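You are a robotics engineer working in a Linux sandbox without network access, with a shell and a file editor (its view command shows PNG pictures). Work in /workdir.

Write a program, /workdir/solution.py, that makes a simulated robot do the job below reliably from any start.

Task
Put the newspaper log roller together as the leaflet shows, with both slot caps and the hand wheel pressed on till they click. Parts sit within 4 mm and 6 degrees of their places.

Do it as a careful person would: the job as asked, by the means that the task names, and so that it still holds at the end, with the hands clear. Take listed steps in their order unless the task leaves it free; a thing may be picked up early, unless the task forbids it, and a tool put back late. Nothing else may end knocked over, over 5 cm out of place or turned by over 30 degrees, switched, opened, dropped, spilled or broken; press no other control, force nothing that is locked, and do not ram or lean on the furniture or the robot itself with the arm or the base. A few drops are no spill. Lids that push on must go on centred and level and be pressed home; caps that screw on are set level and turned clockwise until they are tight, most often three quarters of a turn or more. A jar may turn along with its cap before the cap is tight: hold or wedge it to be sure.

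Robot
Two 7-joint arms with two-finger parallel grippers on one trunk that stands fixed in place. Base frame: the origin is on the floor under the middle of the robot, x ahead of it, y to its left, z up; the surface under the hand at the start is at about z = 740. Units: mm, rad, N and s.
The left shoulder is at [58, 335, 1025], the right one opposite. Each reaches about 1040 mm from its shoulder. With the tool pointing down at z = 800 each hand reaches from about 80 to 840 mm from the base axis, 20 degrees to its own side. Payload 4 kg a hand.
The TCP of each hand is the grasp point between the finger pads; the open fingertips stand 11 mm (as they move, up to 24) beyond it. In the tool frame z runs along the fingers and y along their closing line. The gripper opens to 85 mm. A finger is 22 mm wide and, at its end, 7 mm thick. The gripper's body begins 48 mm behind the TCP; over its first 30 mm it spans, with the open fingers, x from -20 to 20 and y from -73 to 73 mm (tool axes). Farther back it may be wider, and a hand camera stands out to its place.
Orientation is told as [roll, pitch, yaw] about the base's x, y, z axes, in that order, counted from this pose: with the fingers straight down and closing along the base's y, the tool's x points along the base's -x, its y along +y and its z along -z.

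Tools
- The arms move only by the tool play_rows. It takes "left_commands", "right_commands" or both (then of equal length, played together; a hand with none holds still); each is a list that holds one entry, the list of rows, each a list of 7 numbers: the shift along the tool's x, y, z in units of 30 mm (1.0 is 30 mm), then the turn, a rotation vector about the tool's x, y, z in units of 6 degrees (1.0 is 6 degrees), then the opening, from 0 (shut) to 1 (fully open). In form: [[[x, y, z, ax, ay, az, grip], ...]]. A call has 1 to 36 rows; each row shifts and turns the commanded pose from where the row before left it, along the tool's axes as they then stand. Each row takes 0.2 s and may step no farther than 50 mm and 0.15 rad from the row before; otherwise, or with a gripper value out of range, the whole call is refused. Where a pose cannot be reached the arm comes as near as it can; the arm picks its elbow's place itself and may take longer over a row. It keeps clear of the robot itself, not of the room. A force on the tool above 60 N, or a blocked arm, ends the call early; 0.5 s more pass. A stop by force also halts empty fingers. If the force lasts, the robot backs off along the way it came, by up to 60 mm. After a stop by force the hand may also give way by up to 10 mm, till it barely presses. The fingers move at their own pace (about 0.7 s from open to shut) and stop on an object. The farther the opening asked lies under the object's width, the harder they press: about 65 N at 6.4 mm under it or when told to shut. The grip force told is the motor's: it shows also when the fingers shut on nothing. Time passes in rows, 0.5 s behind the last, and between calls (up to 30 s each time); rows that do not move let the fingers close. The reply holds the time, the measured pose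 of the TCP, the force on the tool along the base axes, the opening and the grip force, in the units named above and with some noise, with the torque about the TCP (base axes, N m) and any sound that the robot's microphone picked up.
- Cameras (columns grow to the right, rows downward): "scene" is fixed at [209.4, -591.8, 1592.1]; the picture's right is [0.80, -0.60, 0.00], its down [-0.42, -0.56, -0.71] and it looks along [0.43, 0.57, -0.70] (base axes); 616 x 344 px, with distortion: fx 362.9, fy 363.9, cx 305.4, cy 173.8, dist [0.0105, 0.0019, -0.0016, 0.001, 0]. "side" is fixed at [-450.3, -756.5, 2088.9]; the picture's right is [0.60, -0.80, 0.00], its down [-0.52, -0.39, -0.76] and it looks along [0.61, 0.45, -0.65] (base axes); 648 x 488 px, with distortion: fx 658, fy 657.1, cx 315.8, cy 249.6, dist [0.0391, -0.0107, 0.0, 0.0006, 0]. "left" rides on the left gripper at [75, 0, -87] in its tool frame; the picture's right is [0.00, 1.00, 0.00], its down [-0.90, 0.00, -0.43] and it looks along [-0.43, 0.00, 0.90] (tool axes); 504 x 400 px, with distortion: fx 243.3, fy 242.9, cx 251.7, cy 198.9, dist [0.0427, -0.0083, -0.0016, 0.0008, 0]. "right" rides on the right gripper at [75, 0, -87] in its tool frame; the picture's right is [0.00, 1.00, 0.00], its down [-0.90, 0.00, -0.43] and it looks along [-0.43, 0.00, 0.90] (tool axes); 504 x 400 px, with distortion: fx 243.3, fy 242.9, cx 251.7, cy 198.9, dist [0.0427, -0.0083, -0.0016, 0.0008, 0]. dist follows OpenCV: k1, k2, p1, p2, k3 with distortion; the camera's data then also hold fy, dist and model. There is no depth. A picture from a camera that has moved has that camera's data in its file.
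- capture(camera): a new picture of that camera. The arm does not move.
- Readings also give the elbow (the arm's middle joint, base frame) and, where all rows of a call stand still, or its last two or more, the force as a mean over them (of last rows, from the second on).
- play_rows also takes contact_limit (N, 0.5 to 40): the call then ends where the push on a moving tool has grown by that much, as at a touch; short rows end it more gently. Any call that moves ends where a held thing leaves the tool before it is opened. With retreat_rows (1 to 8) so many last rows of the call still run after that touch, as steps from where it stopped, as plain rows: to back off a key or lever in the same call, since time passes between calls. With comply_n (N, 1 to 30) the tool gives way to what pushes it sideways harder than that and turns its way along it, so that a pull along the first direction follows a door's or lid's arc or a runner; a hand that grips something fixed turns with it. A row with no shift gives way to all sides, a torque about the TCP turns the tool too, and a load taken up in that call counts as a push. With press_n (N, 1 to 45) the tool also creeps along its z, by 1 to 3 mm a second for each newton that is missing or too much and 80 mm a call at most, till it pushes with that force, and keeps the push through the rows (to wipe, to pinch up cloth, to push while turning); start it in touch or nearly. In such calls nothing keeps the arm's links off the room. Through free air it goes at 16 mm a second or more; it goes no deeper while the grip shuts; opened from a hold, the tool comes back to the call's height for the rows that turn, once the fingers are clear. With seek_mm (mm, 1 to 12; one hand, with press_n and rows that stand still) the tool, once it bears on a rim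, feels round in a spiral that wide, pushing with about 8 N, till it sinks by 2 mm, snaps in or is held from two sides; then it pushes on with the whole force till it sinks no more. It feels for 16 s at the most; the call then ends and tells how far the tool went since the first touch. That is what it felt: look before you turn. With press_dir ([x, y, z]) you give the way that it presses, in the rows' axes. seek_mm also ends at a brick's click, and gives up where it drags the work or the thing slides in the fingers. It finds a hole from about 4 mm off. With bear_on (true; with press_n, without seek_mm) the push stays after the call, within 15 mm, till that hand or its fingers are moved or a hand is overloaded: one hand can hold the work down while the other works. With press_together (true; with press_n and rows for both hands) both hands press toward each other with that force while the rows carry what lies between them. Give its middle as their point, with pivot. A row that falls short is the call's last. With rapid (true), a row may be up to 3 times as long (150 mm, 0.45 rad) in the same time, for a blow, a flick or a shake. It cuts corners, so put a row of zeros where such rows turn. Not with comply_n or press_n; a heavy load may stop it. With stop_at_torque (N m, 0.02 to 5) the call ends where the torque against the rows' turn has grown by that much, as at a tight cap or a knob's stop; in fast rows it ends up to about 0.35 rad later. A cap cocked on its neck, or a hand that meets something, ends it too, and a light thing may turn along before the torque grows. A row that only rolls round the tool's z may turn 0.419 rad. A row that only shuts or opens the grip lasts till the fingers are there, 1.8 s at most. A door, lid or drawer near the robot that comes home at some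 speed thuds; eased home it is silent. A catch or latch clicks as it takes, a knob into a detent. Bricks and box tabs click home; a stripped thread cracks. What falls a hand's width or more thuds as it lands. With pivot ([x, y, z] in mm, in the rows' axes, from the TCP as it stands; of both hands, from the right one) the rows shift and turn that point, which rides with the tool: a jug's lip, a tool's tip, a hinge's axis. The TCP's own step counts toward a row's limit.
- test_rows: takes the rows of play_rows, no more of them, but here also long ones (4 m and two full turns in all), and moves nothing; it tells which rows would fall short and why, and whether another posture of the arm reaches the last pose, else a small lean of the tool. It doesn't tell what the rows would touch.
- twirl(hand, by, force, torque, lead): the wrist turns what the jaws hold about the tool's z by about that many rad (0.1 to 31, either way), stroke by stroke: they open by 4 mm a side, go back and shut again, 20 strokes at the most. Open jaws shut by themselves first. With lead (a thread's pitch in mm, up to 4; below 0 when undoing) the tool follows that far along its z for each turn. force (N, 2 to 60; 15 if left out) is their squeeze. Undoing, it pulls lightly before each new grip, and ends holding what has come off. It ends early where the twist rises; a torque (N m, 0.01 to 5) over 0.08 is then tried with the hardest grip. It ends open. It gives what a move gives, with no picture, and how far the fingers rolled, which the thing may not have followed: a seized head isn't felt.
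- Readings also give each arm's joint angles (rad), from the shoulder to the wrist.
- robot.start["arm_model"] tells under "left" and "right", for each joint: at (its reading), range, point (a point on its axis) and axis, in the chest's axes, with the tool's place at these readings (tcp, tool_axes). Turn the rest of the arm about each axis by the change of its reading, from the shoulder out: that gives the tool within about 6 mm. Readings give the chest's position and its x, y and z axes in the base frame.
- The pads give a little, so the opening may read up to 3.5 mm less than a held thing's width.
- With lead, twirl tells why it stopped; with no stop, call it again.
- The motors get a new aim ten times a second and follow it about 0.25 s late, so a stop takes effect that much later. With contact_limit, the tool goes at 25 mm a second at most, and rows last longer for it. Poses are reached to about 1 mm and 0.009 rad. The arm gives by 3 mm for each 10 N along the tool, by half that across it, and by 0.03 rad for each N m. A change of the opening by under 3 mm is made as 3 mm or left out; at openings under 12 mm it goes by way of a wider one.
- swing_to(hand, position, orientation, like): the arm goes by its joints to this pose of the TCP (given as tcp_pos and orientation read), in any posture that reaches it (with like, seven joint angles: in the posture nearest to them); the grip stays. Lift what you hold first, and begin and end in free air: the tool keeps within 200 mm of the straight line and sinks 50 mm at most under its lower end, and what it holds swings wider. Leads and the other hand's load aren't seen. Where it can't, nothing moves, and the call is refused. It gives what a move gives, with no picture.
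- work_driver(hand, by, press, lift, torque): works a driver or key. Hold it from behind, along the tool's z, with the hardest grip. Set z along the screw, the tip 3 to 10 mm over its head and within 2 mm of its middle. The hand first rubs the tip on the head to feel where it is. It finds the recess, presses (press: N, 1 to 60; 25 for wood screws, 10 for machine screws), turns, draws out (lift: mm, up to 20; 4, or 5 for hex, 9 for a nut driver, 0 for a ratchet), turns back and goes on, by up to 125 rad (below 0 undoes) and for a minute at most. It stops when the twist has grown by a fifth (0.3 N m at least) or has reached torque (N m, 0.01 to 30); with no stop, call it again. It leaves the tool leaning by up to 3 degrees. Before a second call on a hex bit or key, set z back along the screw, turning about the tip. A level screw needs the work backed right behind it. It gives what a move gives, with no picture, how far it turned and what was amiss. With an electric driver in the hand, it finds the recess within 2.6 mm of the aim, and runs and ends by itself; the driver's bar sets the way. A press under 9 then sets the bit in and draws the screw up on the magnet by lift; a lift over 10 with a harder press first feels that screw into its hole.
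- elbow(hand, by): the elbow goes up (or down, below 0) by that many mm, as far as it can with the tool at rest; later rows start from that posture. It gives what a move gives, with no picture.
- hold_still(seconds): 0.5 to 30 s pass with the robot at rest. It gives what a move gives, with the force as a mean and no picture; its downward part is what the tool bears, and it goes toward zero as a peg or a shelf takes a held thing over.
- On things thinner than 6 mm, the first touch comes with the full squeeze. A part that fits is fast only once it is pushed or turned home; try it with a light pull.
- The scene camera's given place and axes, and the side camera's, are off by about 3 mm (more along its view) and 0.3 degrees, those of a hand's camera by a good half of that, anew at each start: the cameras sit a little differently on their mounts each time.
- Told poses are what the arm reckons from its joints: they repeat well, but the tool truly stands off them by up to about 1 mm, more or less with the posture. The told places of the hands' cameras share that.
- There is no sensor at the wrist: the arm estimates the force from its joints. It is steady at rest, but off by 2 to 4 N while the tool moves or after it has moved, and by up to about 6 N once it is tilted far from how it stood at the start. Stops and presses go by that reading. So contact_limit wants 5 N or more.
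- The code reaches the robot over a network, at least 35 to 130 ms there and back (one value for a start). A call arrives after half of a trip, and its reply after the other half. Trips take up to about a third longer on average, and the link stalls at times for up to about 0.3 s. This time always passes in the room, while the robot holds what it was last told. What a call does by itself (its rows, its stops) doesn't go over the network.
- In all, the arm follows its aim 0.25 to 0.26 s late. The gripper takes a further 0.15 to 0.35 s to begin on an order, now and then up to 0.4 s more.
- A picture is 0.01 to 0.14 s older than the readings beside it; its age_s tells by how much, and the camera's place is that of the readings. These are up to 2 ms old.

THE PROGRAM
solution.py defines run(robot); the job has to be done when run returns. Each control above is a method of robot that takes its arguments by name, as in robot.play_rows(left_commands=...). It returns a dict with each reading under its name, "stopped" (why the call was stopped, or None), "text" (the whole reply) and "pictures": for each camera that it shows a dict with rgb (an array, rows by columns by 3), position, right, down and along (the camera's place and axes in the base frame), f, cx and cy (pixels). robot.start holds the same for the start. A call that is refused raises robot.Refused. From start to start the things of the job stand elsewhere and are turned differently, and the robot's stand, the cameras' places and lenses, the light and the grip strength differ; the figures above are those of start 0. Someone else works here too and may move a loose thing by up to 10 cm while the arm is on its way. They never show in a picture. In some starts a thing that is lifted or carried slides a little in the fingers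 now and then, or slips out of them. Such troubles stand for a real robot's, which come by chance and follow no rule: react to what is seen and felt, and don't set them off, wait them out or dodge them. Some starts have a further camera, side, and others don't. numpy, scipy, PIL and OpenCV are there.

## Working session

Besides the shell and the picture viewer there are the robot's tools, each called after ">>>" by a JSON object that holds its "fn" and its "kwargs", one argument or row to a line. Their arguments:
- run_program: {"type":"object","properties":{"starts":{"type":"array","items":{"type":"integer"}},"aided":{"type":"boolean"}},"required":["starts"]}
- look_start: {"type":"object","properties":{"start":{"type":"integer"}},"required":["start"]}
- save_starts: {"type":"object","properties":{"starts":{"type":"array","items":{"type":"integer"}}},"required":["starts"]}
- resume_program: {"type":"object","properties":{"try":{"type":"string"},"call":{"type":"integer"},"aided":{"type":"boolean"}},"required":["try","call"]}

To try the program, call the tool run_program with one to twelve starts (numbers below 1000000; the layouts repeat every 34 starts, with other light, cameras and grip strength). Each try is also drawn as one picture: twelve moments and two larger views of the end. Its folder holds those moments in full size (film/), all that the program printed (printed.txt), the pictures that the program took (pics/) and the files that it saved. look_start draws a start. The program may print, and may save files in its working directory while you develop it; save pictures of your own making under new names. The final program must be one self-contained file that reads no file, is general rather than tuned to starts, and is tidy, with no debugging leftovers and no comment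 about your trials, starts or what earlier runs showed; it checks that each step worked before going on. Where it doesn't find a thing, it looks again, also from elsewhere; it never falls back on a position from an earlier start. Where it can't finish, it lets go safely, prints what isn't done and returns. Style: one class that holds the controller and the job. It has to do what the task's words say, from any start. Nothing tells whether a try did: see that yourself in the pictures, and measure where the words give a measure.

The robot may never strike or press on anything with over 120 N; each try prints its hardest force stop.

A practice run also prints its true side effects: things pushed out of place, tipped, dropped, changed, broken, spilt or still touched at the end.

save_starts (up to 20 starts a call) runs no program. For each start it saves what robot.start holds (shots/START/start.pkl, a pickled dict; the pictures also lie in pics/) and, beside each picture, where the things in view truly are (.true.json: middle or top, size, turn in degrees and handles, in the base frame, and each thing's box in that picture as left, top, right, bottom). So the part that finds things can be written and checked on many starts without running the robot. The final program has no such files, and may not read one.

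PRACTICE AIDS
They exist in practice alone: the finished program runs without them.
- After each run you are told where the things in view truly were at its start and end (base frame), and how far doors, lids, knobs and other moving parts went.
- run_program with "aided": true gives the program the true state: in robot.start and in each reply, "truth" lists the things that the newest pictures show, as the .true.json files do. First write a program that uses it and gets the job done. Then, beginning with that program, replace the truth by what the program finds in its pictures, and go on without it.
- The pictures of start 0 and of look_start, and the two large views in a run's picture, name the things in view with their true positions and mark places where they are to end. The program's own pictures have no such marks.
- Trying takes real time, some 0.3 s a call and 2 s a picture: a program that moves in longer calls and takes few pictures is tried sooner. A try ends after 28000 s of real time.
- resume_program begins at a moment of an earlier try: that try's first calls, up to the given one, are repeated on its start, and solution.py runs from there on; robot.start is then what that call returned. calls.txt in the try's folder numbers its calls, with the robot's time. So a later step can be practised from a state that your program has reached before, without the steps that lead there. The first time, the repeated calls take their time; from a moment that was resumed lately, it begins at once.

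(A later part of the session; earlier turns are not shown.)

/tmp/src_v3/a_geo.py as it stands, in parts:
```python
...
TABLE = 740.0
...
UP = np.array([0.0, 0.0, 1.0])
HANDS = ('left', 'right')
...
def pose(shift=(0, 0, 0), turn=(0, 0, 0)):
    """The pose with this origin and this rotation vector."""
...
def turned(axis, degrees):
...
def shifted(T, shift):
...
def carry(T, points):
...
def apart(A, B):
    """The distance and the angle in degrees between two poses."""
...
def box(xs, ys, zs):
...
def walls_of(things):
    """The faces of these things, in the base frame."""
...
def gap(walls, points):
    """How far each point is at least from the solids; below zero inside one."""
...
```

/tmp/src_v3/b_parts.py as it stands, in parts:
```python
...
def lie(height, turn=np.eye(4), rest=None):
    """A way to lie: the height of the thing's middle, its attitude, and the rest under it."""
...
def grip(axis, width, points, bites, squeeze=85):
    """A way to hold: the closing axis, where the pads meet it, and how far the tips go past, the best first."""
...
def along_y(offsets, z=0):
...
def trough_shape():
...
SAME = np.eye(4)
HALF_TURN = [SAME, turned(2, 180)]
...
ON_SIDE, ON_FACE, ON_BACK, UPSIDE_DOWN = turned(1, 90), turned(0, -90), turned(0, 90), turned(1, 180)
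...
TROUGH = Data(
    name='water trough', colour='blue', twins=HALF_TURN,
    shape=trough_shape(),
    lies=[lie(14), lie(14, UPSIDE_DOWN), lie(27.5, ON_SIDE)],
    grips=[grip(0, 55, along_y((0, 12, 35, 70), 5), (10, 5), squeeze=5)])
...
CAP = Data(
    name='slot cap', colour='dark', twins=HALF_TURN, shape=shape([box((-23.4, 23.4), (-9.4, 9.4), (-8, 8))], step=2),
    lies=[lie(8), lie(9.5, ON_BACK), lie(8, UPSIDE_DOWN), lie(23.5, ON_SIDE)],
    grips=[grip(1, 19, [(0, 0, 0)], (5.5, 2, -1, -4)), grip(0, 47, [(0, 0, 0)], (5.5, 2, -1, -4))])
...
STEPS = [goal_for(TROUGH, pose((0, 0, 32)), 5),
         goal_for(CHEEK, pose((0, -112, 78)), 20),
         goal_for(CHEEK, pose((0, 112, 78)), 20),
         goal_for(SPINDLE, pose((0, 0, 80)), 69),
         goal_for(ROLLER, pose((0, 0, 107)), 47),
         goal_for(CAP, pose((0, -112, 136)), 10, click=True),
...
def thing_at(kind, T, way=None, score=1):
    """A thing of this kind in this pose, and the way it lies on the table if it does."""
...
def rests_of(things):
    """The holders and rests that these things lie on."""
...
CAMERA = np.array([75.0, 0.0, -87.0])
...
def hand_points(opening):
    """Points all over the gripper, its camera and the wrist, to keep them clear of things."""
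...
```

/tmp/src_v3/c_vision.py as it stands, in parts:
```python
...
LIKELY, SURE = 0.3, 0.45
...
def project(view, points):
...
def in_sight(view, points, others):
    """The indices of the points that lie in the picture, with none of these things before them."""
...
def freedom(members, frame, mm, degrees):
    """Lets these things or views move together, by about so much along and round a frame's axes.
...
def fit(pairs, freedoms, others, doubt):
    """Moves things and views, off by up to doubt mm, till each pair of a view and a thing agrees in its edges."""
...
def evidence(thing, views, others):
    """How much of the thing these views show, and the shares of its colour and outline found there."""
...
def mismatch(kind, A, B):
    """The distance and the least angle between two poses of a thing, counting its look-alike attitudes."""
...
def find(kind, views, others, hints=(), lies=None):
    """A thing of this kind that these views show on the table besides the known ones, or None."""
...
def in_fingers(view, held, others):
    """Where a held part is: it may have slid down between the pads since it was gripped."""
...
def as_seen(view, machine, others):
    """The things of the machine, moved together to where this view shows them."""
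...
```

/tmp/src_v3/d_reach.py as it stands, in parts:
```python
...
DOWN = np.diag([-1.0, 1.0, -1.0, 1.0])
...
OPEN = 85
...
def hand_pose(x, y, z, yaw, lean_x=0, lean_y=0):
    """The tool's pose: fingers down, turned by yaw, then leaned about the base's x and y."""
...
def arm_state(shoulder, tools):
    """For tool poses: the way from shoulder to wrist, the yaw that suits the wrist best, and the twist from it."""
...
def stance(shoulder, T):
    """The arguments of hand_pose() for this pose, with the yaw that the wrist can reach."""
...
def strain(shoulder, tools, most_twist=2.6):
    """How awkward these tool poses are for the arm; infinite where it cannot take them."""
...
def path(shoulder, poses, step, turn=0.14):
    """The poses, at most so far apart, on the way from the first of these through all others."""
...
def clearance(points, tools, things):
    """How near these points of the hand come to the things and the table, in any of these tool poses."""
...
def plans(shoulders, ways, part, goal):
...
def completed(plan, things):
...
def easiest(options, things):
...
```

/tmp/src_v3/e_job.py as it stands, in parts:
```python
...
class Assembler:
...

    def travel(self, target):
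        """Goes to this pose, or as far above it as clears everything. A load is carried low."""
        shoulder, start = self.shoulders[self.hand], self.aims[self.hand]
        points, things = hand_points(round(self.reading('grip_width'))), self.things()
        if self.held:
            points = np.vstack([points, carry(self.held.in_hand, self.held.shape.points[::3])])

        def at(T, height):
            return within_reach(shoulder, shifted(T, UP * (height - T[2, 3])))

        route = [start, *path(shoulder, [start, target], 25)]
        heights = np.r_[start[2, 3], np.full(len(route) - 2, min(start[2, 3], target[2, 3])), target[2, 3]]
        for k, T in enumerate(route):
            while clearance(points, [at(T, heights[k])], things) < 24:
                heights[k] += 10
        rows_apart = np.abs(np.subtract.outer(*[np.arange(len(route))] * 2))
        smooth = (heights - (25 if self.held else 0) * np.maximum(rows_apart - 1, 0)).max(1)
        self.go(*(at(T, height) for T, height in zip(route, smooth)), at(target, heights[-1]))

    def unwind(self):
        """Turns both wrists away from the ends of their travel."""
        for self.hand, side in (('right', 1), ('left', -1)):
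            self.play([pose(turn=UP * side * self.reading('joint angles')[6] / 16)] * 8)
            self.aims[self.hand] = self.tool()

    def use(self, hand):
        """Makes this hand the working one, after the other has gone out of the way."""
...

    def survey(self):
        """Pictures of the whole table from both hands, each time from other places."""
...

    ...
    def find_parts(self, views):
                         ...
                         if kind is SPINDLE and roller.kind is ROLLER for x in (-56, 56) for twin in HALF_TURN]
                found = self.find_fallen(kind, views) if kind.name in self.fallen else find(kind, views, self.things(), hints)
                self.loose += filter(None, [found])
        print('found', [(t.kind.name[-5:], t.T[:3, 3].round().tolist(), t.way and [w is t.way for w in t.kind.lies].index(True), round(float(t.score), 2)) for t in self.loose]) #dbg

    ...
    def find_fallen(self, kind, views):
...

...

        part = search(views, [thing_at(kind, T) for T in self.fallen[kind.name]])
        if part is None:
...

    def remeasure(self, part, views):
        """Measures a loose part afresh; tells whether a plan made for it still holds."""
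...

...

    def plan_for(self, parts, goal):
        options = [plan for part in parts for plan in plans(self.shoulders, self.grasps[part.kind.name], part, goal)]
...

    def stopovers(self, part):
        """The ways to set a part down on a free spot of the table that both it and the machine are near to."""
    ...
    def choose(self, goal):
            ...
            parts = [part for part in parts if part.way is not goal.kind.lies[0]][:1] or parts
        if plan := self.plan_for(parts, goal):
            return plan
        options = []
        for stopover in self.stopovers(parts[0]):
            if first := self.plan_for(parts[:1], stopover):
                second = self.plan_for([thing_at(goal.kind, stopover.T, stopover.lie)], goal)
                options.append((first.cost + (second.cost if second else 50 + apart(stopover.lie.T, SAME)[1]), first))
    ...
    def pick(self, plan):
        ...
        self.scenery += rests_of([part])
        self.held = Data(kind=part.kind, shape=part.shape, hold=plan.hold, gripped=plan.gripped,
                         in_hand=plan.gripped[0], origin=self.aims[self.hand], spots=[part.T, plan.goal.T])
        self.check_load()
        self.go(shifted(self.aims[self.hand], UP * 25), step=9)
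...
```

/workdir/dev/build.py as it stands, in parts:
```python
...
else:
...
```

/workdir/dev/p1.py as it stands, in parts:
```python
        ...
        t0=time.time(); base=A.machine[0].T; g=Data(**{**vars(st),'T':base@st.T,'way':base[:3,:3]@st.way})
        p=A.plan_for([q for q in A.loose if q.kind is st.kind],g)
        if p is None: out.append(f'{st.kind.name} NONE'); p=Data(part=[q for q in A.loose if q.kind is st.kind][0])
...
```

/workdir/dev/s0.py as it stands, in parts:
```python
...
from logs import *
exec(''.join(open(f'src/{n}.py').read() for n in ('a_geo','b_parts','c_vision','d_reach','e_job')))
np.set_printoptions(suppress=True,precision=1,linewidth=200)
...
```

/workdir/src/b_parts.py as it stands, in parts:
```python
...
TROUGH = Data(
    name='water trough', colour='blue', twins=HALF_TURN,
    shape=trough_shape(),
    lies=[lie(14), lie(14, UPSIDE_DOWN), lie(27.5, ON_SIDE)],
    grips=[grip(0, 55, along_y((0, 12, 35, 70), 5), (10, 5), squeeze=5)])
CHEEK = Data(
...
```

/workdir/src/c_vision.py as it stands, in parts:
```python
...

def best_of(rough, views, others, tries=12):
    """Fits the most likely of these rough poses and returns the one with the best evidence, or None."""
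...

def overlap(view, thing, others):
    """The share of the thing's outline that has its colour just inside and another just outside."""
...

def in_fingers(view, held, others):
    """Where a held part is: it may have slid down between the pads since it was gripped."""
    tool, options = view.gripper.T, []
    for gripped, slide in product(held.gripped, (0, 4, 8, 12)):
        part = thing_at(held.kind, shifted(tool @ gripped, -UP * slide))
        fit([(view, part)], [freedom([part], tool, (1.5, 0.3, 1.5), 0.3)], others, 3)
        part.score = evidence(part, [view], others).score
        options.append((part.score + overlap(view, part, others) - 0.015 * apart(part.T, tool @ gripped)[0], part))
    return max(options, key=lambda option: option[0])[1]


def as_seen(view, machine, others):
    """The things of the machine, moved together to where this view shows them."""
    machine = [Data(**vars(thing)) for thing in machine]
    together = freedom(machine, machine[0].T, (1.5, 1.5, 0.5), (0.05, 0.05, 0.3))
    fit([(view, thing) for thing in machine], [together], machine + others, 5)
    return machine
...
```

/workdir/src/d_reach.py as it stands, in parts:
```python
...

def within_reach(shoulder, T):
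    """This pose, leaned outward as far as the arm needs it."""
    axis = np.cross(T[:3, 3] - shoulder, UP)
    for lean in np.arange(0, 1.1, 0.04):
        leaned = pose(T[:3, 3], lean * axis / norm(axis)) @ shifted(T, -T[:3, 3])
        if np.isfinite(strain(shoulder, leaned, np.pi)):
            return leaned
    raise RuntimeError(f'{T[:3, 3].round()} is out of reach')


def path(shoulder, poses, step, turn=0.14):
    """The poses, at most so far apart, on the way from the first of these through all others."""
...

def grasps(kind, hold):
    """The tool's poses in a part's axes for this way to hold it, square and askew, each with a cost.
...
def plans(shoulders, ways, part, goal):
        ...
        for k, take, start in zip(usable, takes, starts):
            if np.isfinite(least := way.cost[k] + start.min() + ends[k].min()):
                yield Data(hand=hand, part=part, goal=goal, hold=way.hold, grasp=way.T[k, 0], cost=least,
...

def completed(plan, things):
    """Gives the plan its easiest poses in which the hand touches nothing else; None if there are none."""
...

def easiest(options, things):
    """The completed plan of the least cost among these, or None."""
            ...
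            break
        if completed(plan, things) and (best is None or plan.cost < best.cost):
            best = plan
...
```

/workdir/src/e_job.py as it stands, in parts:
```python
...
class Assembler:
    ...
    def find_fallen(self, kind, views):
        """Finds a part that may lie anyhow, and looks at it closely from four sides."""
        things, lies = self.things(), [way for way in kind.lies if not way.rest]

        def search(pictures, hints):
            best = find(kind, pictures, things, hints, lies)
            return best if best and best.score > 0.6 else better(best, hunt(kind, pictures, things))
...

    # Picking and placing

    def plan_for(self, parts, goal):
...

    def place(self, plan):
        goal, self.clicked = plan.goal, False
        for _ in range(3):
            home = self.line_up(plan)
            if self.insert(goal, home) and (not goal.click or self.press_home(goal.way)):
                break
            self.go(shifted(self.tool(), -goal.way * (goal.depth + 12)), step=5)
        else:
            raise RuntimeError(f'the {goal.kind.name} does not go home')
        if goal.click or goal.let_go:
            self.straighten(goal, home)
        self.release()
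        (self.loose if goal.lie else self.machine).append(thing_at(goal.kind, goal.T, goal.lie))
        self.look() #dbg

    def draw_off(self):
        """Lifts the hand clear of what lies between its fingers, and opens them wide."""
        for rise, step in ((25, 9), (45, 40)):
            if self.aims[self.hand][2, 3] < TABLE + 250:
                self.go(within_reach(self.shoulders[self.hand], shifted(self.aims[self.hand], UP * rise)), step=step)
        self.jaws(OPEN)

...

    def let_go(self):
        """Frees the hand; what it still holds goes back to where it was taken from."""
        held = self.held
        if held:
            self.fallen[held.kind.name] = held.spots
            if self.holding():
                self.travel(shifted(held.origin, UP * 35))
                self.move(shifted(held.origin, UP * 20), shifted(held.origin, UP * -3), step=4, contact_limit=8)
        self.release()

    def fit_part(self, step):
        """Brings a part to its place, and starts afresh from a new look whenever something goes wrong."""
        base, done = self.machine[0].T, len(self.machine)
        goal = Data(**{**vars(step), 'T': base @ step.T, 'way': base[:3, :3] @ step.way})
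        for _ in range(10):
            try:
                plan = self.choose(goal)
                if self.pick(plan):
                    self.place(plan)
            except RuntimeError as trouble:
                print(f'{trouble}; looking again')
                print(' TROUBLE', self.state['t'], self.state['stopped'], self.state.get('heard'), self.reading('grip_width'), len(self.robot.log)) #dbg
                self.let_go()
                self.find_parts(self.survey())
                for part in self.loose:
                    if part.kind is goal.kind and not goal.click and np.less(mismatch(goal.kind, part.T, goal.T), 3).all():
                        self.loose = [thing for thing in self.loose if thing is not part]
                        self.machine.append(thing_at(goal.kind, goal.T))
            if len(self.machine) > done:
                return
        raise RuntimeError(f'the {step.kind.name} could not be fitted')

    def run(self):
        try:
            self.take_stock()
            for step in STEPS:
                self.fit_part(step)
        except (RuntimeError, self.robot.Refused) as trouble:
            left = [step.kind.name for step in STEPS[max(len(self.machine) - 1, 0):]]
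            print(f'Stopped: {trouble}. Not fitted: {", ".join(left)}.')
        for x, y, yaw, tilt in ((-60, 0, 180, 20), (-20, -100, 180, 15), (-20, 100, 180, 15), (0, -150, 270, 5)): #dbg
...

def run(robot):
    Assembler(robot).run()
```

```bash
cd /workdir; python3 - <<'E'
import re
def sub(f,a,b,n=1):
    s=open(f).read(); assert s.count(a)>=1,(f,a); open(f,'w').write(s.replace(a,b,n))
B,C,D,J=[f'src/{n}.py' for n in('b_parts','c_vision','d_reach','e_job')]
sub(B,"""    name='water trough', colour='blue', twins=HALF_TURN,
    shape=trough_shape(),
    lies=[lie(14), lie(14, UPSIDE_DOWN), lie(27.5, ON_SIDE)],
    grips=[grip(0, 55, along_y((0, 12, 35, 70), 5), (10, 5), squeeze=5)])""",
"""    name='water trough', colour='blue', twins=HALF_TURN, shape=trough_shape(), lies=[lie(14)],
    grips=[grip(0, 55, along_y((0, 12, 35, 70), 5), (10, 5, 0, -2.5), squeeze=5)])""")
sub(C,'''def overlap(view''','''def hollowness(cap, views):
    """How much darker than its rim the middle of a cap's underside looks; a middling value if it is out of sight."""
    middle = box(np.linspace(-14, 14, 15), (-2.5, 0, 2.5), (-8,))
    border = box(np.linspace(-18, 18, 19), (-8.2, 8.2), (-8,))
    shades = []
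    for view in views:
        way = view.T[:3, 3] - carry(cap.T, (0, 0, -8))
        if way @ cap.T[:3, 2] < -0.12 * norm(way) and len(in_sight(view, carry(cap.T, middle), [])) > 30:
            inner, outer = (np.median(cv2.remap(view.image, project(view, carry(cap.T, points))[None].astype(np.float32),
                                                None, cv2.INTER_LINEAR)) for points in (middle, border))
            shades.append(1 - inner / max(outer, 1))
    return max(shades, default=0.4)


def right_way_up(part, views):
    """Settles where the open side of a cap or of the trough is, which their outlines do not tell."""
    over = thing_at(part.kind, part.T @ UPSIDE_DOWN, part.way)
    if part.kind is CAP and hollowness(over, views) > hollowness(part, views):
        return over
    return over if part.kind is TROUGH and part.T[2, 2] < 0 else part


def overlap(view''')
E
cat > dev/w2.py <<'E'
from s0 import *
import itertools
for r in sorted(r for a in sys.argv[1:] for r in glob.glob(f'runs/{a}*')):
    S=list(snaps(r,lambda d:d['by']=='find_fallen' and d['loose'][-1]['kind']=='slot cap'))
    for i in range(0,len(S),4):
        vs=[s.view for s in S[i:i+4]]; s=S[i]; things=s.machine+s.scenery+s.loose[:-1]+rests_of(s.loose[:-1])
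        p=s.loose[-1]; t=true_of(s,CAP,p.T)
        q=find(CAP,vs,things,[thing_at(CAP,p.T,p.way)],CAP.lies)
        print(r[5:],s.call,t and (t['centre'],t['tilt']),q.T[:3,3],q.T[2,2].round(1),round(q.score,2),[[round(float(hollowness(thing_at(CAP,q.T@F),[v])),2) for v in vs] for F in (SAME,UPSIDE_DOWN)])
E
python3 dev/w2.py 019
```

```text
019_start10 317 ([543.0, -88.0, 748.0], 0) [542.2 -88.1 748. ] 1.0 0.9 [[0.4, 0.4, 0.4, 0.4], [0.28, 0.08, 0.2, 0.15]]
019_start10 384 ([696.0, 294.0, 748.0], 180) [696.  294.8 748. ] 1.0 0.93 [[0.4, 0.4, 0.4, 0.4], [0.6, 0.87, 0.13, 0.8]]
019_start10 455 ([697.0, 294.0, 748.0], 180) [697.3 294.6 746.8] 1.0 0.81 [[0.4, 0.4, 0.4, 0.4], [0.58, 0.73, 0.07, 0.73]]
019_start10 526 None [697.6 294.3 746.7] 1.0 0.81 [[0.4, 0.4, 0.4, 0.4], [0.55, 0.76, 0.08, 0.73]]
019_start10 599 ([698.0, 295.0, 748.0], 180) [698.3 295.3 746.9] 1.0 0.8 [[0.4, 0.4, 0.4, 0.4], [0.54, 0.78, 0.11, 0.73]]
019_start10 670 ([697.0, 293.0, 748.0], 180) [697.2 294.  746.6] 1.0 0.8 [[0.4, 0.4, 0.4, 0.4], [0.55, 0.76, 0.09, 0.76]]
019_start10 743 ([697.0, 294.0, 748.0], 180) [697.3 295.  746.8] 1.0 0.81 [[0.4, 0.4, 0.4, 0.4], [0.57, 0.74, 0.1, 0.74]]
019_start10 814 ([697.0, 294.0, 748.0], 180) [697.5 295.  746.6] 1.0 0.81 [[0.4, 0.4, 0.4, 0.4], [0.58, 0.75, 0.08, 0.75]]
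019_start10 885 ([697.0, 294.0, 748.0], 180) [697.1 294.9 746.8] 1.0 0.81 [[0.4, 0.4, 0.4, 0.4], [0.55, 0.74, 0.09, 0.76]]
```

```bash
cd /workdir; cat > dev/ed.py <<'E'
def sub(f,a,b,n=1):
    s=open(f).read(); assert s.count(a)>=1,(f,a); open(f,'w').write(s.replace(a,b,n))
def between(f,a,b,new):
    s=open(f).read(); i=s.index(a); j=s.index(b,i) if b else len(s); open(f,'w').write(s[:i]+new+s[j:])
A,B,C,D,J=[f'/workdir/src/{n}.py' for n in('a_geo','b_parts','c_vision','d_reach','e_job')]
E
python3 - <<'E'
import sys; sys.path.insert(0,'dev')
from ed import *
sub(C,"default=0.4)","default=0.45)")
between(C,"def in_fingers(","def as_seen(",'''def in_fingers(view, held, others):
    """Where a held part is: it may have slid down between the pads, and be turned there if the grasp is in doubt."""
    tool, options = view.gripper.T, []
    play = (4, 0.3, 4), (0.3, 4, 0.3)
    for gripped, slide in product(held.gripped, (0, 4, 8, 12)):
        part = thing_at(held.kind, shifted(tool @ gripped, -UP * slide))
        if held.doubtful:
            fit([(view, part)], [freedom([part], tool, *play)], others, 7)
        else:
            fit([(view, part)], [freedom([part], tool, (1.5, 0.3, 1.5), 0.3)], others, 3)
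        part.score = evidence(part, [view], others).score
        options.append((part.score + overlap(view, part, others) - 0.015 * apart(part.T, tool @ gripped)[0], part))
    return max(options, key=lambda option: option[0])[1]


''')
between(D,"def within_reach(","def path(",'''def within_reach(shoulder, T):
    """This pose, leaned outward as far as the arm needs it; unchanged if no lean helps."""
    axis = np.cross(T[:3, 3] - shoulder, UP)
    for lean in np.arange(0, 1.1, 0.04):
        leaned = pose(T[:3, 3], lean * axis / norm(axis)) @ shifted(T, -T[:3, 3])
        if reaches(shoulder, leaned):
            return leaned
    return T


''')
sub(D,"def within_reach(",'''def reaches(shoulder, T):
    return np.isfinite(strain(shoulder, T, np.pi))


def within_reach(''')
sub(D,"def grasps(",'''def route_for(shoulder, start, target, load, machine, others):
    """That way to the target, straight or from one of its sides, on which the load hangs over the fewest things."""
    hazards = [(weight, walls_of(things)) for weight, things in ((10, machine), (3, others)) if things]

    def risk(route):
        shadows = np.vstack([carry(T, load) for T in route]) * (1, 1, 0) + UP * (TABLE + 4)
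        near = sum(weight * np.clip(1 - gap(walls, shadows).reshape(len(route), -1).min(1) / 50, 0, 1)
                   for weight, walls in hazards)
        off_limits = [not reaches(shoulder, within_reach(shoulder, T)) for T in route[::3]]
        return len(route) + near.sum() + 30 * sum(off_limits)

    sides = [[]] + [[shifted(target, carry(turned(2, yaw), (distance, 0, 0)))]
                    for yaw, distance in product(range(0, 360, 45), (110, 190))]
    return min(([start, *path(shoulder, [start, *side, target], 25)] for side in sides), key=risk)


def grasps(''')
between(D,"def completed(","def easiest(",'''def completed(plan, things, openings):
    """Gives the plan its easiest poses in which the hand touches nothing else; None if there are none.

    For each pose that was tried on the part, openings keeps how wide the fingers can be there.
    """
    width, goal = plan.hold.width, plan.goal
    others = [thing for thing in things if thing is not plan.part]
    rise = [UP * height for height in (0, 12, 30, 60)]

    def free(opening, tool, shifts, obstacles, margin):
        return all(clearance(hand_points(opening), [shifted(tool, shift)], obstacles) > margin for shift in shifts)

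    def widest(tool):
        if tool.tobytes() not in openings:
            sizes = np.minimum(width + np.array([26, 18, 12]), OPEN).tolist() * free(width, tool, rise[:1], others, 1.5)
            openings[tool.tobytes()] = next((size for size in sizes if free(size, tool, rise, things, 2)), None)
        return openings[tool.tobytes()]

    takes = ((cost, take, askew, opening) for cost, take, askew in plan.takes
             if cost < np.inf and (opening := widest(plan.part.T @ take)))
    twins = ((cost, twin) for cost, twin in plan.twins
             if cost < np.inf and free(width + 5, shifted(goal.T @ twin @ plan.grasp, UP * goal.let_go),
                                       rise + [-goal.way * (goal.depth + 7)], others, 1.5))
    if (start := next(takes, None)) and (end := next(twins, None)):
        (first, plan.take, askew, plan.opening), (second, plan.twin) = start, end
        plan.gripped = [inv(plan.grasp)] + [inv(askew)] * (not np.allclose(askew, plan.grasp))
        plan.cost += first + second
        return plan
    return None


''')
sub(D,"def easiest(options, things):","def easiest(options, things, openings):")
sub(D,"completed(plan, things) and","completed(plan, things, openings) and")

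between(J,"    def travel(","    def unwind(",'''    def travel(self, target):
        """Goes to this pose, or as far above it as clears everything. A load is carried low."""
        shoulder, start, things = self.shoulders[self.hand], self.aims[self.hand], self.things()
        points = hand_points(round(self.reading('grip_width')))
        route, level = [start, *path(shoulder, [start, target], 25)], max(start[2, 3], target[2, 3])
        if self.held:
            load = carry(self.held.in_hand, self.held.shape.points[::3])
            route = route_for(shoulder, start, target, load[::4], things[:1], things[len(self.machine):])
            points, level = np.vstack([points, load]), min(start[2, 3], target[2, 3])

        def at(T, height):
            return within_reach(shoulder, shifted(T, UP * (height - T[2, 3])))

        def clear_height(T, lowest):
            for height in np.arange(lowest, TABLE + 600, 10):
                if reaches(shoulder, tool := at(T, height)) and clearance(points, [tool], things) > 24:
                    return height
            return lowest

        levels = [start[2, 3], *[level] * (len(route) - 2), target[2, 3]]
        heights = np.array([clear_height(T, lowest) for T, lowest in zip(route, levels)])
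        rows_apart = np.abs(np.subtract.outer(*[np.arange(len(route))] * 2))
        smooth = (heights - (25 if self.held else 0) * np.maximum(rows_apart - 1, 0)).max(1)
        self.go(*(at(T, height) for T, height in zip(route, smooth)), at(target, heights[-1]))

''')
sub(J,"                found = self.find_fallen(kind, views) if kind.name in self.fallen else find(kind, views, self.things(), hints)\n                self.loose += filter(None, [found])",
"                found = None if kind.name in self.fallen else find(kind, views, self.things(), hints)\n                self.loose += filter(None, [found or self.find_fallen(kind, views)])")
between(J,"        part = search(views, [thing_at","    def remeasure(",'''        part = search(views, [thing_at(kind, spot.T, spot.way) for spot in self.fallen.get(kind.name, [])])
        if part is None:
            return None
        middle = carry(part.T, kind.shape.centre)
        self.use(min(HANDS, key=lambda hand: norm(middle - self.shoulders[hand])))
        self.loose.append(part)
        yaw = arm_state(self.shoulders[self.hand], pose(middle) @ DOWN)[1]
        close = [self.close_up(middle, yaw + twist, 60 + kind.shape.radius) for twist in (-2.3, -0.8, 0.8, 2.3)]
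        self.loose.pop()
        return right_way_up(search(close, [thing_at(kind, part.T, part.way)]) or part, close)

''')
sub(J,"    def survey(self):",'''    def close_up(self, spot, yaw, distance):
        self.travel(shifted(hand_pose(0, 0, 0, yaw) @ pose((40, 0, -distance)), spot))
        return self.look()

    def survey(self):''')
between(J,"    def plan_for(","    def stopovers(",'''    def plan_for(self, parts, goal, openings):
        options = [plan for part in parts for plan in plans(self.shoulders, self.grasps[part.kind.name], part, goal)]
        return easiest(options, self.things(), openings)

''')
sub(J,'''        if plan := self.plan_for(parts, goal):
            return plan
        options = []
''','''        options, openings = [], {}
        if plan := self.plan_for(parts, goal, openings):
            return plan
''')
sub(J,"self.plan_for(parts[:1], stopover)","self.plan_for(parts[:1], stopover, openings)")
sub(J,"stopover.lie)], goal)","stopover.lie)], goal, openings)")
sub(J,'''        self.held = Data(kind=part.kind, shape=part.shape, hold=plan.hold, gripped=plan.gripped,
                         in_hand=plan.gripped[0], origin=self.aims[self.hand], spots=[part.T, plan.goal.T])
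''','''        self.held = Data(kind=part.kind, shape=part.shape, hold=plan.hold, gripped=plan.gripped, in_hand=plan.gripped[0],
                         doubtful=not part.way, origin=self.aims[self.hand])
        self.spots[part.kind.name] = [part, thing_at(part.kind, plan.goal.T, plan.goal.lie)]
''')
E
grep -n "fallen" src/e_job.py
```

```text
26:        self.fallen = {}
165:                found = None if kind.name in self.fallen else find(kind, views, self.things(), hints)
166:                self.loose += filter(None, [found or self.find_fallen(kind, views)])
174:    def find_fallen(self, kind, views):
182:        part = search(views, [thing_at(kind, spot.T, spot.way) for spot in self.fallen.get(kind.name, [])])
231:        if goal.kind.name in self.fallen:
360:            self.fallen[held.kind.name] = held.spots
```

```bash
cd /workdir; python3 - <<'E'
import sys; sys.path.insert(0,'dev')
from ed import *
sub(J,'''doubtful=not part.way, origin=self.aims[self.hand])
        self.spots[part.kind.name] = [part, thing_at(part.kind, plan.goal.T, plan.goal.lie)]
''','''doubtful=not part.way, origin=self.aims[self.hand], spots=[part, plan.goal])
''')
sub(J,"[thing_at(kind, spot.T, spot.way) for spot in self.fallen.get(kind.name, [])]","[thing_at(kind, T, way) for T, way in self.fallen.get(kind.name, [])]")
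sub(J,"spots=[part, plan.goal])","spots=[(part.T, part.way), (plan.goal.T, plan.goal.lie)])")
sub(J,"        things, lies = self.things(), [way for way in kind.lies if not way.rest]\n","        things = self.things()\n")
sub(J,"find(kind, pictures, things, hints, lies)","find(kind, pictures, things, hints, kind.lies)")
between(J,"    def close_up(","    def survey(",'''    def close_up(self, spot, yaw, distance):
        self.travel(within_reach(self.shoulders[self.hand], hand_pose(*spot, yaw)) @ pose((distance / 5, 0, -distance)))
        return self.look()

''')
sub(J,"    # Picking and placing\n",'''    def sits_right(self, part):
        """Looks whether the part that was put on the machine last lies where it belongs."""
        view, others = self.close_up(part.T[:3, 3], stance(self.shoulders[self.hand], self.tool())[3], 90), self.scenery + self.loose
        *_, seen = machine = as_seen(view, self.machine, others)
        wanted = seen.T
        fit([(view, seen)], [freedom([seen], None, 2, 2)], machine + others, 6)
        print('   sits', np.round(mismatch(part.kind, seen.T, wanted), 1), round(evidence(seen, [view], machine + others).score, 2), round(evidence(seen, [view], machine + others).seen, 2)) #dbg
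        return in_place(seen, wanted) and evidence(seen, [view], machine + others).score > SURE

    # Picking and placing
''')
sub(C,"def best_of(",'''def in_place(part, T):
    return np.less(mismatch(part.kind, part.T, T), (3.3, 5)).all()


def best_of(''')
between(J,"    def place(self","    def draw_off(",'''    def place(self, plan):
        goal, self.clicked = plan.goal, False
        for _ in range(3):
            home = self.line_up(plan)
            if self.insert(goal, home) and (not goal.click or self.press_home(goal.way)):
                break
            self.go(shifted(self.tool(), -goal.way * (goal.depth + 12)), step=5)
            self.held.doubtful = True
        else:
            raise RuntimeError(f'the {goal.kind.name} does not go home')
        if goal.click or goal.let_go:
            self.straighten(goal, home)
        part = thing_at(goal.kind, goal.T, goal.lie)
        (self.loose if goal.lie else self.machine).append(part)
        self.release()
        if not (goal.lie or goal.click or self.sits_right(part)):
            self.machine.pop()
            self.fallen[goal.kind.name] = [(goal.T, None)]
            raise RuntimeError(f'the {goal.kind.name} does not sit right')

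''')
between(J,"    def let_go(self","def run(robot)",'''    def let_go(self):
        """Frees the hand; what it still holds goes back to where it was taken from."""
        held = self.held
        if held:
            self.fallen[held.kind.name] = held.spots
            if self.holding():
                self.travel(shifted(held.origin, UP * 35))
                self.move(shifted(held.origin, UP * 20), shifted(held.origin, UP * -3), step=4, contact_limit=8)
        self.release()

    def recover(self, goal):
        """Lets go and looks where everything is now. A part may have dropped right into its place."""
        self.let_go()
        self.find_parts(self.survey())
        for part in self.loose:
            if part.kind is goal.kind and not goal.click and in_place(part, goal.T):
                self.loose = [thing for thing in self.loose if thing is not part]
                self.machine.append(thing_at(goal.kind, goal.T))

    def fit_part(self, step):
        """Brings a part to its place, and starts afresh from a new look whenever something goes wrong."""
        base, done, lost = self.machine[0].T, len(self.machine), False
        goal = Data(**{**vars(step), 'T': base @ step.T, 'way': base[:3, :3] @ step.way})
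        for _ in range(16):
            try:
                if lost:
                    self.recover(goal)
                    lost = False
                elif self.pick(plan := self.choose(goal)):
                    self.place(plan)
            except RuntimeError as trouble:
                print(f'{trouble}; looking again')
                print(' TROUBLE', self.state['t'], self.state['stopped'], self.state.get('heard'), self.reading('grip_width'), len(self.robot.log)) #dbg
                lost = True
            if len(self.machine) > done:
                return
        raise RuntimeError(f'the {step.kind.name} could not be fitted')

    def stand_down(self):
        """Leaves both hands empty and clear of everything."""
        try:
            self.let_go()
            self.travel(PARKED[self.hand])
        except (RuntimeError, self.robot.Refused):
            self.jaws(OPEN)
            self.move(shifted(self.tool(), UP * 100), contact_limit=20)

    def run(self):
        try:
            self.take_stock()
            for step in STEPS:
                self.fit_part(step)
            print('The log roller is put together.')
        except Exception as trouble:
            import traceback; print(' ' + traceback.format_exc()) #dbg
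            left = [step.kind.name for step in STEPS[max(len(self.machine) - 1, 0):]]
            print(f'Stopped: {trouble}. Not fitted: {", ".join(left)}.')
        self.let_go() #dbg
        for x, y, yaw, tilt in ((-60, 0, 180, 20), (-20, -100, 180, 15), (-20, 100, 180, 15), (0, -150, 270, 5)): #dbg
            T = turned(2, yaw) @ turned(1, tilt) @ DOWN #dbg
            self.travel(within_reach(self.shoulders[self.hand], shifted(T, self.machine[0].T[:3, 3] + (x, y, 310) - carry(T, CAMERA)))) #dbg
            self.look() #dbg
        self.stand_down()


''')
sub('dev/p1.py',"if q.kind is st.kind],g)","if q.kind is st.kind],g,{})")
E
cat > dev/p3.py <<'E'
# offline: routes of loads, drawn from above
from s0 import *
ims=[]
for r in sorted(r for a in sys.argv[1:] for r in glob.glob(f'runs/{a}*')):
    s=next(snaps(r,lambda d:d['n']==10)); A=Assembler(Data(start=log(r)[0][2])); A.machine,A.scenery,A.loose=s.machine,s.scenery,s.loose; out=[]
    im=np.full((400,720,3),255,np.uint8); px=lambda P:np.c_[360-P[:,1]/2,(1000-P[:,0])/2].astype(np.int32)
    for t in A.things():
        for so in t.shape.solids: cv2.polylines(im,[cv2.convexHull(px(carry(t.T,so)))],True,(120,120,120))
    for n,st in enumerate(STEPS):
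        base=A.machine[0].T; g=Data(**{**vars(st),'T':base@st.T,'way':base[:3,:3]@st.way})
        p=A.plan_for([q for q in A.loose if q.kind is st.kind],g,{})
        A.loose=[q for q in A.loose if q is not p.part]; A.scenery+=rests_of([p.part])
        A.hand=p.hand; A.aims[p.hand]=shifted(p.part.T@p.take,UP*25); A.held=Data(shape=p.part.shape,in_hand=p.gripped[0]); A.reading=lambda n:p.hold.width
        got=[]; A.go=lambda *T:got.extend(T); t0=time.time()
        A.travel(shifted(g.T@p.twin@p.grasp,-g.way*(g.depth+7)+UP*25))
        P=np.array([(T@p.gripped[0])[:3,3] for T in got]); col=[(255,0,0),(0,160,0),(0,160,0),(150,150,0),(0,0,0),(150,0,150),(150,0,150),(0,100,200),(0,200,255)][n]
        cv2.polylines(im,[px(P)],False,col); out.append(f'{st.kind.name[-5:]} {time.time()-t0:.1f}s '+' '.join(str(int(z-TABLE)) for z in P[1:-1:2,2]))
        A.machine.append(thing_at(st.kind,g.T))
    print(r[-7:],*out,sep='\n  '); ims.append(im)
tile(ims,2)
E
python3 dev/p3.py 019
```

```text
start10
  rough 0.3s 93 118 128 118 118 118 118
  cheek 0.3s 212 212 187 137 92 122 132 132 132 132 152 153
  cheek 0.1s 112 112 92 92 112 139
  indle 0.8s 158 182 182 182 182 183 184
  oller 0.7s 93 142 177 187 187 187 188
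  t cap 0.2s 33 33 33 73 123 173 178
  t cap 0.2s 33 33 33 48 98 148 173 177
  board 0.2s 31 31 31 31 30 30 30 30 30 30 51 101 151 176
  wheel 0.1s 76 76 76 85 135
start11
  rough 0.4s 68 78 108 118 118 118 118
  cheek 0.6s 212 212 187 137 102 92 93 128 180 232 286 315 285 231 178 139
  cheek 0.1s 112 112 102 102 112 139
  indle 0.9s 148 182 182 182 172 183 184
  oller 0.8s 128 177 177 187 187 187 188
  t cap 0.2s 32 32 32 32 32 47 97 147 172 177
  t cap 0.2s 33 53 53 73 123 173 178
  board 0.3s 81 131 181 181 146 96 46 76 126 176
  wheel 0.1s 77 77 87 134
start12
  rough 0.2s 79 78 78 79
  cheek 0.4s 112 112 92 92 102 92 113 154 185 219 242 213 159 133 140
  cheek 0.1s 112 112 112 102 102 112 139
  indle 0.8s 123 174 174 174 174 181
  oller 0.8s 129 179 189 189 179 179 186
  t cap 0.6s 97 147 172 172 172 162 162 172 178
  t cap 0.2s 32 52 52 32 47 97 147 172 177
  board 0.3s 30 30 30 30 30 50 50 40 30 30 30 51 101 151 176
  wheel 0.1s 77 77 76 110 135
_start6
  rough 0.4s 58 78 78 78 78 108 108
  cheek 0.3s 112 102 102 92 122 152 162 162 142 162 162
  cheek 0.2s 112 112 112 102 102 112 140
  indle 0.8s 149 174 174 174 174 181
  oller 0.9s 114 164 189 189 179 179 186
  t cap 0.3s 32 42 42 42 42 42 42 32 72 122 172 177
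  t cap 0.2s 33 33 33 33 38 88 138 173 178
  board 0.3s 56 106 156 181 171 121 71 51 101 151 176
  wheel 0.1s 77 77 87 109 134
```

View /workdir/view/a.png

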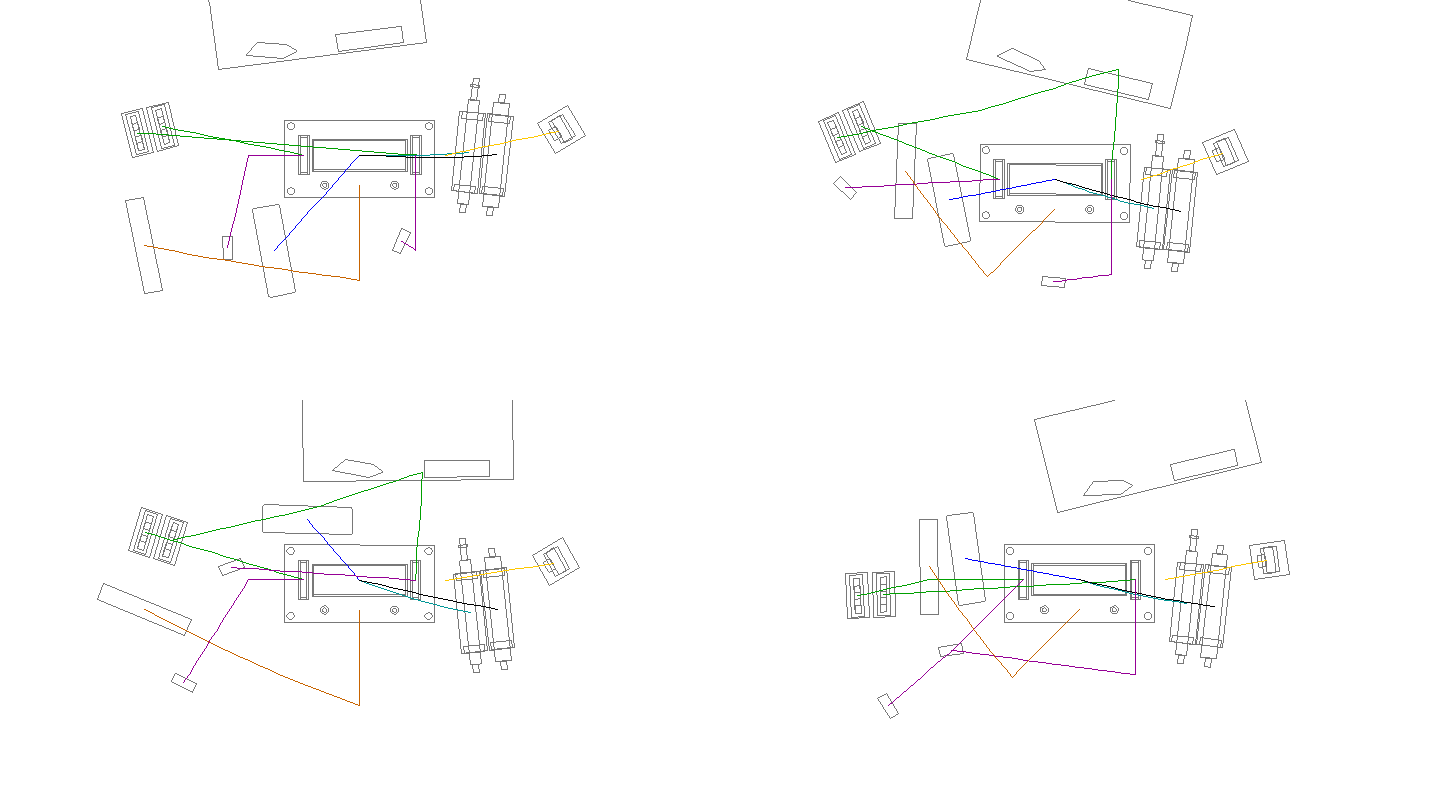

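```bash
cd /workdir; python3 - <<'E'
import sys; sys.path.insert(0,'dev')
from ed import *
between(D,"def route_for(","def grasps(",'''def route_for(shoulder, start, target, load, things):
    """That way to the target, straight or from one of its sides, on which the load passes the fewest tall things."""
    hazards = [(walls_of([thing]), corners[:, 2].min(), corners[:, 2].max() - TABLE)
               for thing in things for corners in [carry(thing.T, np.vstack(thing.shape.solids))]]

    def risk(route):
        shadows = np.vstack([carry(T, load) for T in route]) * (1, 1, 0)
        near = [(2 + top / 15) * np.clip(1 - gap(walls, shadows + UP * (foot + 4)).reshape(len(route), -1).min(1) / 50, 0, 1)
                for walls, foot, top in hazards]
        off_limits = [not reaches(shoulder, within_reach(shoulder, T)) for T in route[::3]]
        return len(route) + np.max(near, axis=0).sum() + 30 * sum(off_limits)

    sides = [[]] + [[shifted(target, carry(turned(2, yaw), (distance, 0, 0)))]
                    for yaw, distance in product(range(0, 360, 45), (110, 190))]
    return min(([start, *path(shoulder, [start, *side, target], 25)] for side in sides), key=risk)


''')
sub(J,"load[::4], things[:1], things[len(self.machine):])","load[::4], things)")
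sub(J,"        heights = np.array([clear_height(T, lowest) for T, lowest in zip(route, levels)])\n","""        heights = np.array([clear_height(T, lowest) for T, lowest in zip(route, levels)])
        if self.held:
            heights[-1] = levels[-1]
""")
sub(D,"if np.isfinite(least := way.cost[k] + start.min() + ends[k].min()):","if np.isfinite(least := way.cost[k] + start.min() + ends[k].min() + apart(part.T, goal.T)[0] / 100):")
E
python3 dev/p3.py 019
```

```text
start10
  rough 0.4s 93 118 128 118 118 118 118
  cheek 0.3s 112 92 92 92 122 132 132 132 132 152 153
  cheek 0.2s 112 112 112 92 92 112 129
  indle 0.9s 158 182 182 182 182 183 184
  oller 0.9s 93 142 177 187 187 187 188
  t cap 0.2s 33 33 33 73 123 173 178
  t cap 0.2s 33 33 33 48 98 148 173 177
  board 0.3s 31 31 31 31 30 30 30 30 30 30 30 75 110 116
  wheel 0.2s 76 76 76 66 105
start11
  rough 0.4s 68 78 108 118 118 118 118
  cheek 0.2s 112 102 102 92 102 102 103 113 113 133 132 132
  cheek 0.1s 112 112 112 102 102 112 129
  indle 1.0s 148 182 182 182 172 183 184
  oller 1.0s 128 177 177 187 187 187 188
  t cap 0.3s 32 32 32 32 32 47 97 147 172 177
  t cap 0.2s 33 53 53 73 123 173 178
  board 0.3s 81 131 181 181 146 96 46 61 111 116
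  wheel 0.2s 77 77 87 104
start12
  rough 0.2s 79 78 78 78
  cheek 0.2s 112 102 102 102 122 132 132 132 132 142
  cheek 0.2s 112 112 112 102 102 112 129
  indle 0.9s 123 174 174 174 174 181
  oller 1.0s 129 179 189 189 179 179 186
  t cap 0.4s 47 97 122 122 82 82 87 137 172 178
  t cap 0.2s 32 52 52 32 47 97 147 172 177
  board 0.4s 30 30 30 30 30 50 50 40 30 30 30 30 75 110 116
  wheel 0.2s 77 77 76 86 105
_start6
  rough 0.4s 58 78 78 78 78 108 108
  cheek 0.3s 112 102 102 92 122 142 162 162 142 162 162
  cheek 0.2s 112 112 112 102 102 112 130
  indle 0.8s 149 174 174 174 174 181
  oller 1.0s 114 164 189 189 179 179 186
  t cap 0.3s 32 42 42 42 42 42 42 32 72 122 172 177
  t cap 0.2s 33 33 33 33 38 88 138 173 178
  board 0.3s 56 106 156 181 171 121 71 36 86 111 116
  wheel 0.1s 77 77 87 87 104
```

View /workdir/view/a.png

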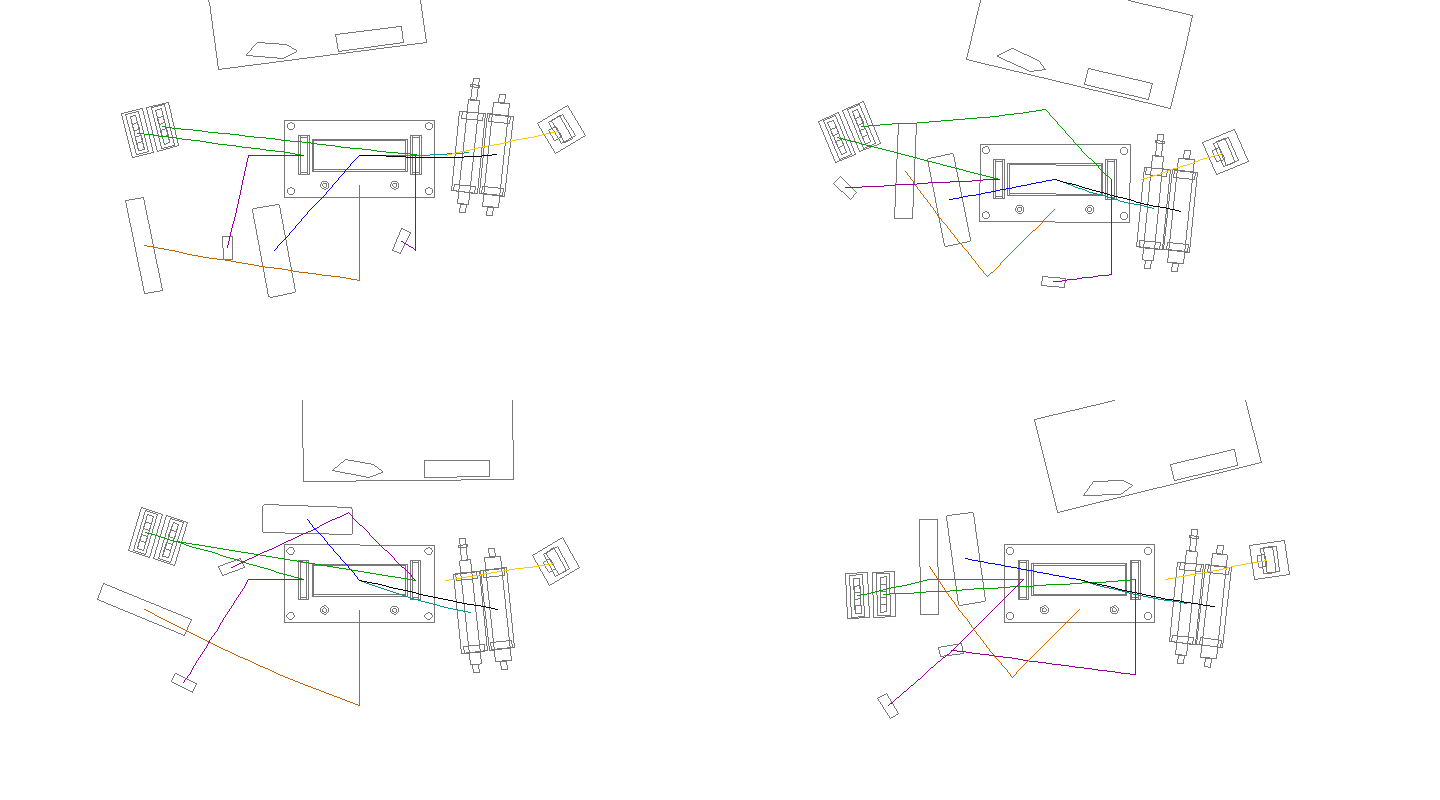

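```bash
cd /workdir; python3 - <<'E'
import sys; sys.path.insert(0,'dev')
from ed import *
sub(D,'''    sides = [[]] + [[shifted(target, carry(turned(2, yaw), (distance, 0, 0)))]
                    for yaw, distance in product(range(0, 360, 45), (110, 190))]
    return min(([start, *path(shoulder, [start, *side, target], 25)] for side in sides), key=risk)
''','''    sides = [shifted(target, carry(turned(2, yaw), (distance, 0, 0))) for yaw, distance in product(range(0, 360, 45), (110, 190))]
    detours = [[], *([side] for side in sides), *([shifted(start, (side - start)[:3, 3]), side] for side in sides)]
    return min(([start, *path(shoulder, [start, *detour, target], 25)] for detour in detours), key=risk)
''')
E
python3 dev/p3.py 019 | grep -E "board|start"; python3 dev/build.py
```

```text
start10
  board 0.7s 31 31 31 31 30 30 30 30 30 30 30 75 110 116
start11
  board 0.6s 81 131 181 181 146 96 46 61 111 116
start12
  board 0.7s 30 30 30 30 30 30 30 30 30 30 30 30 30 30 30 30 30 30 30 30 30 30 75 110 116
_start6
  board 0.6s 56 106 156 181 171 121 71 36 86 111 116
```

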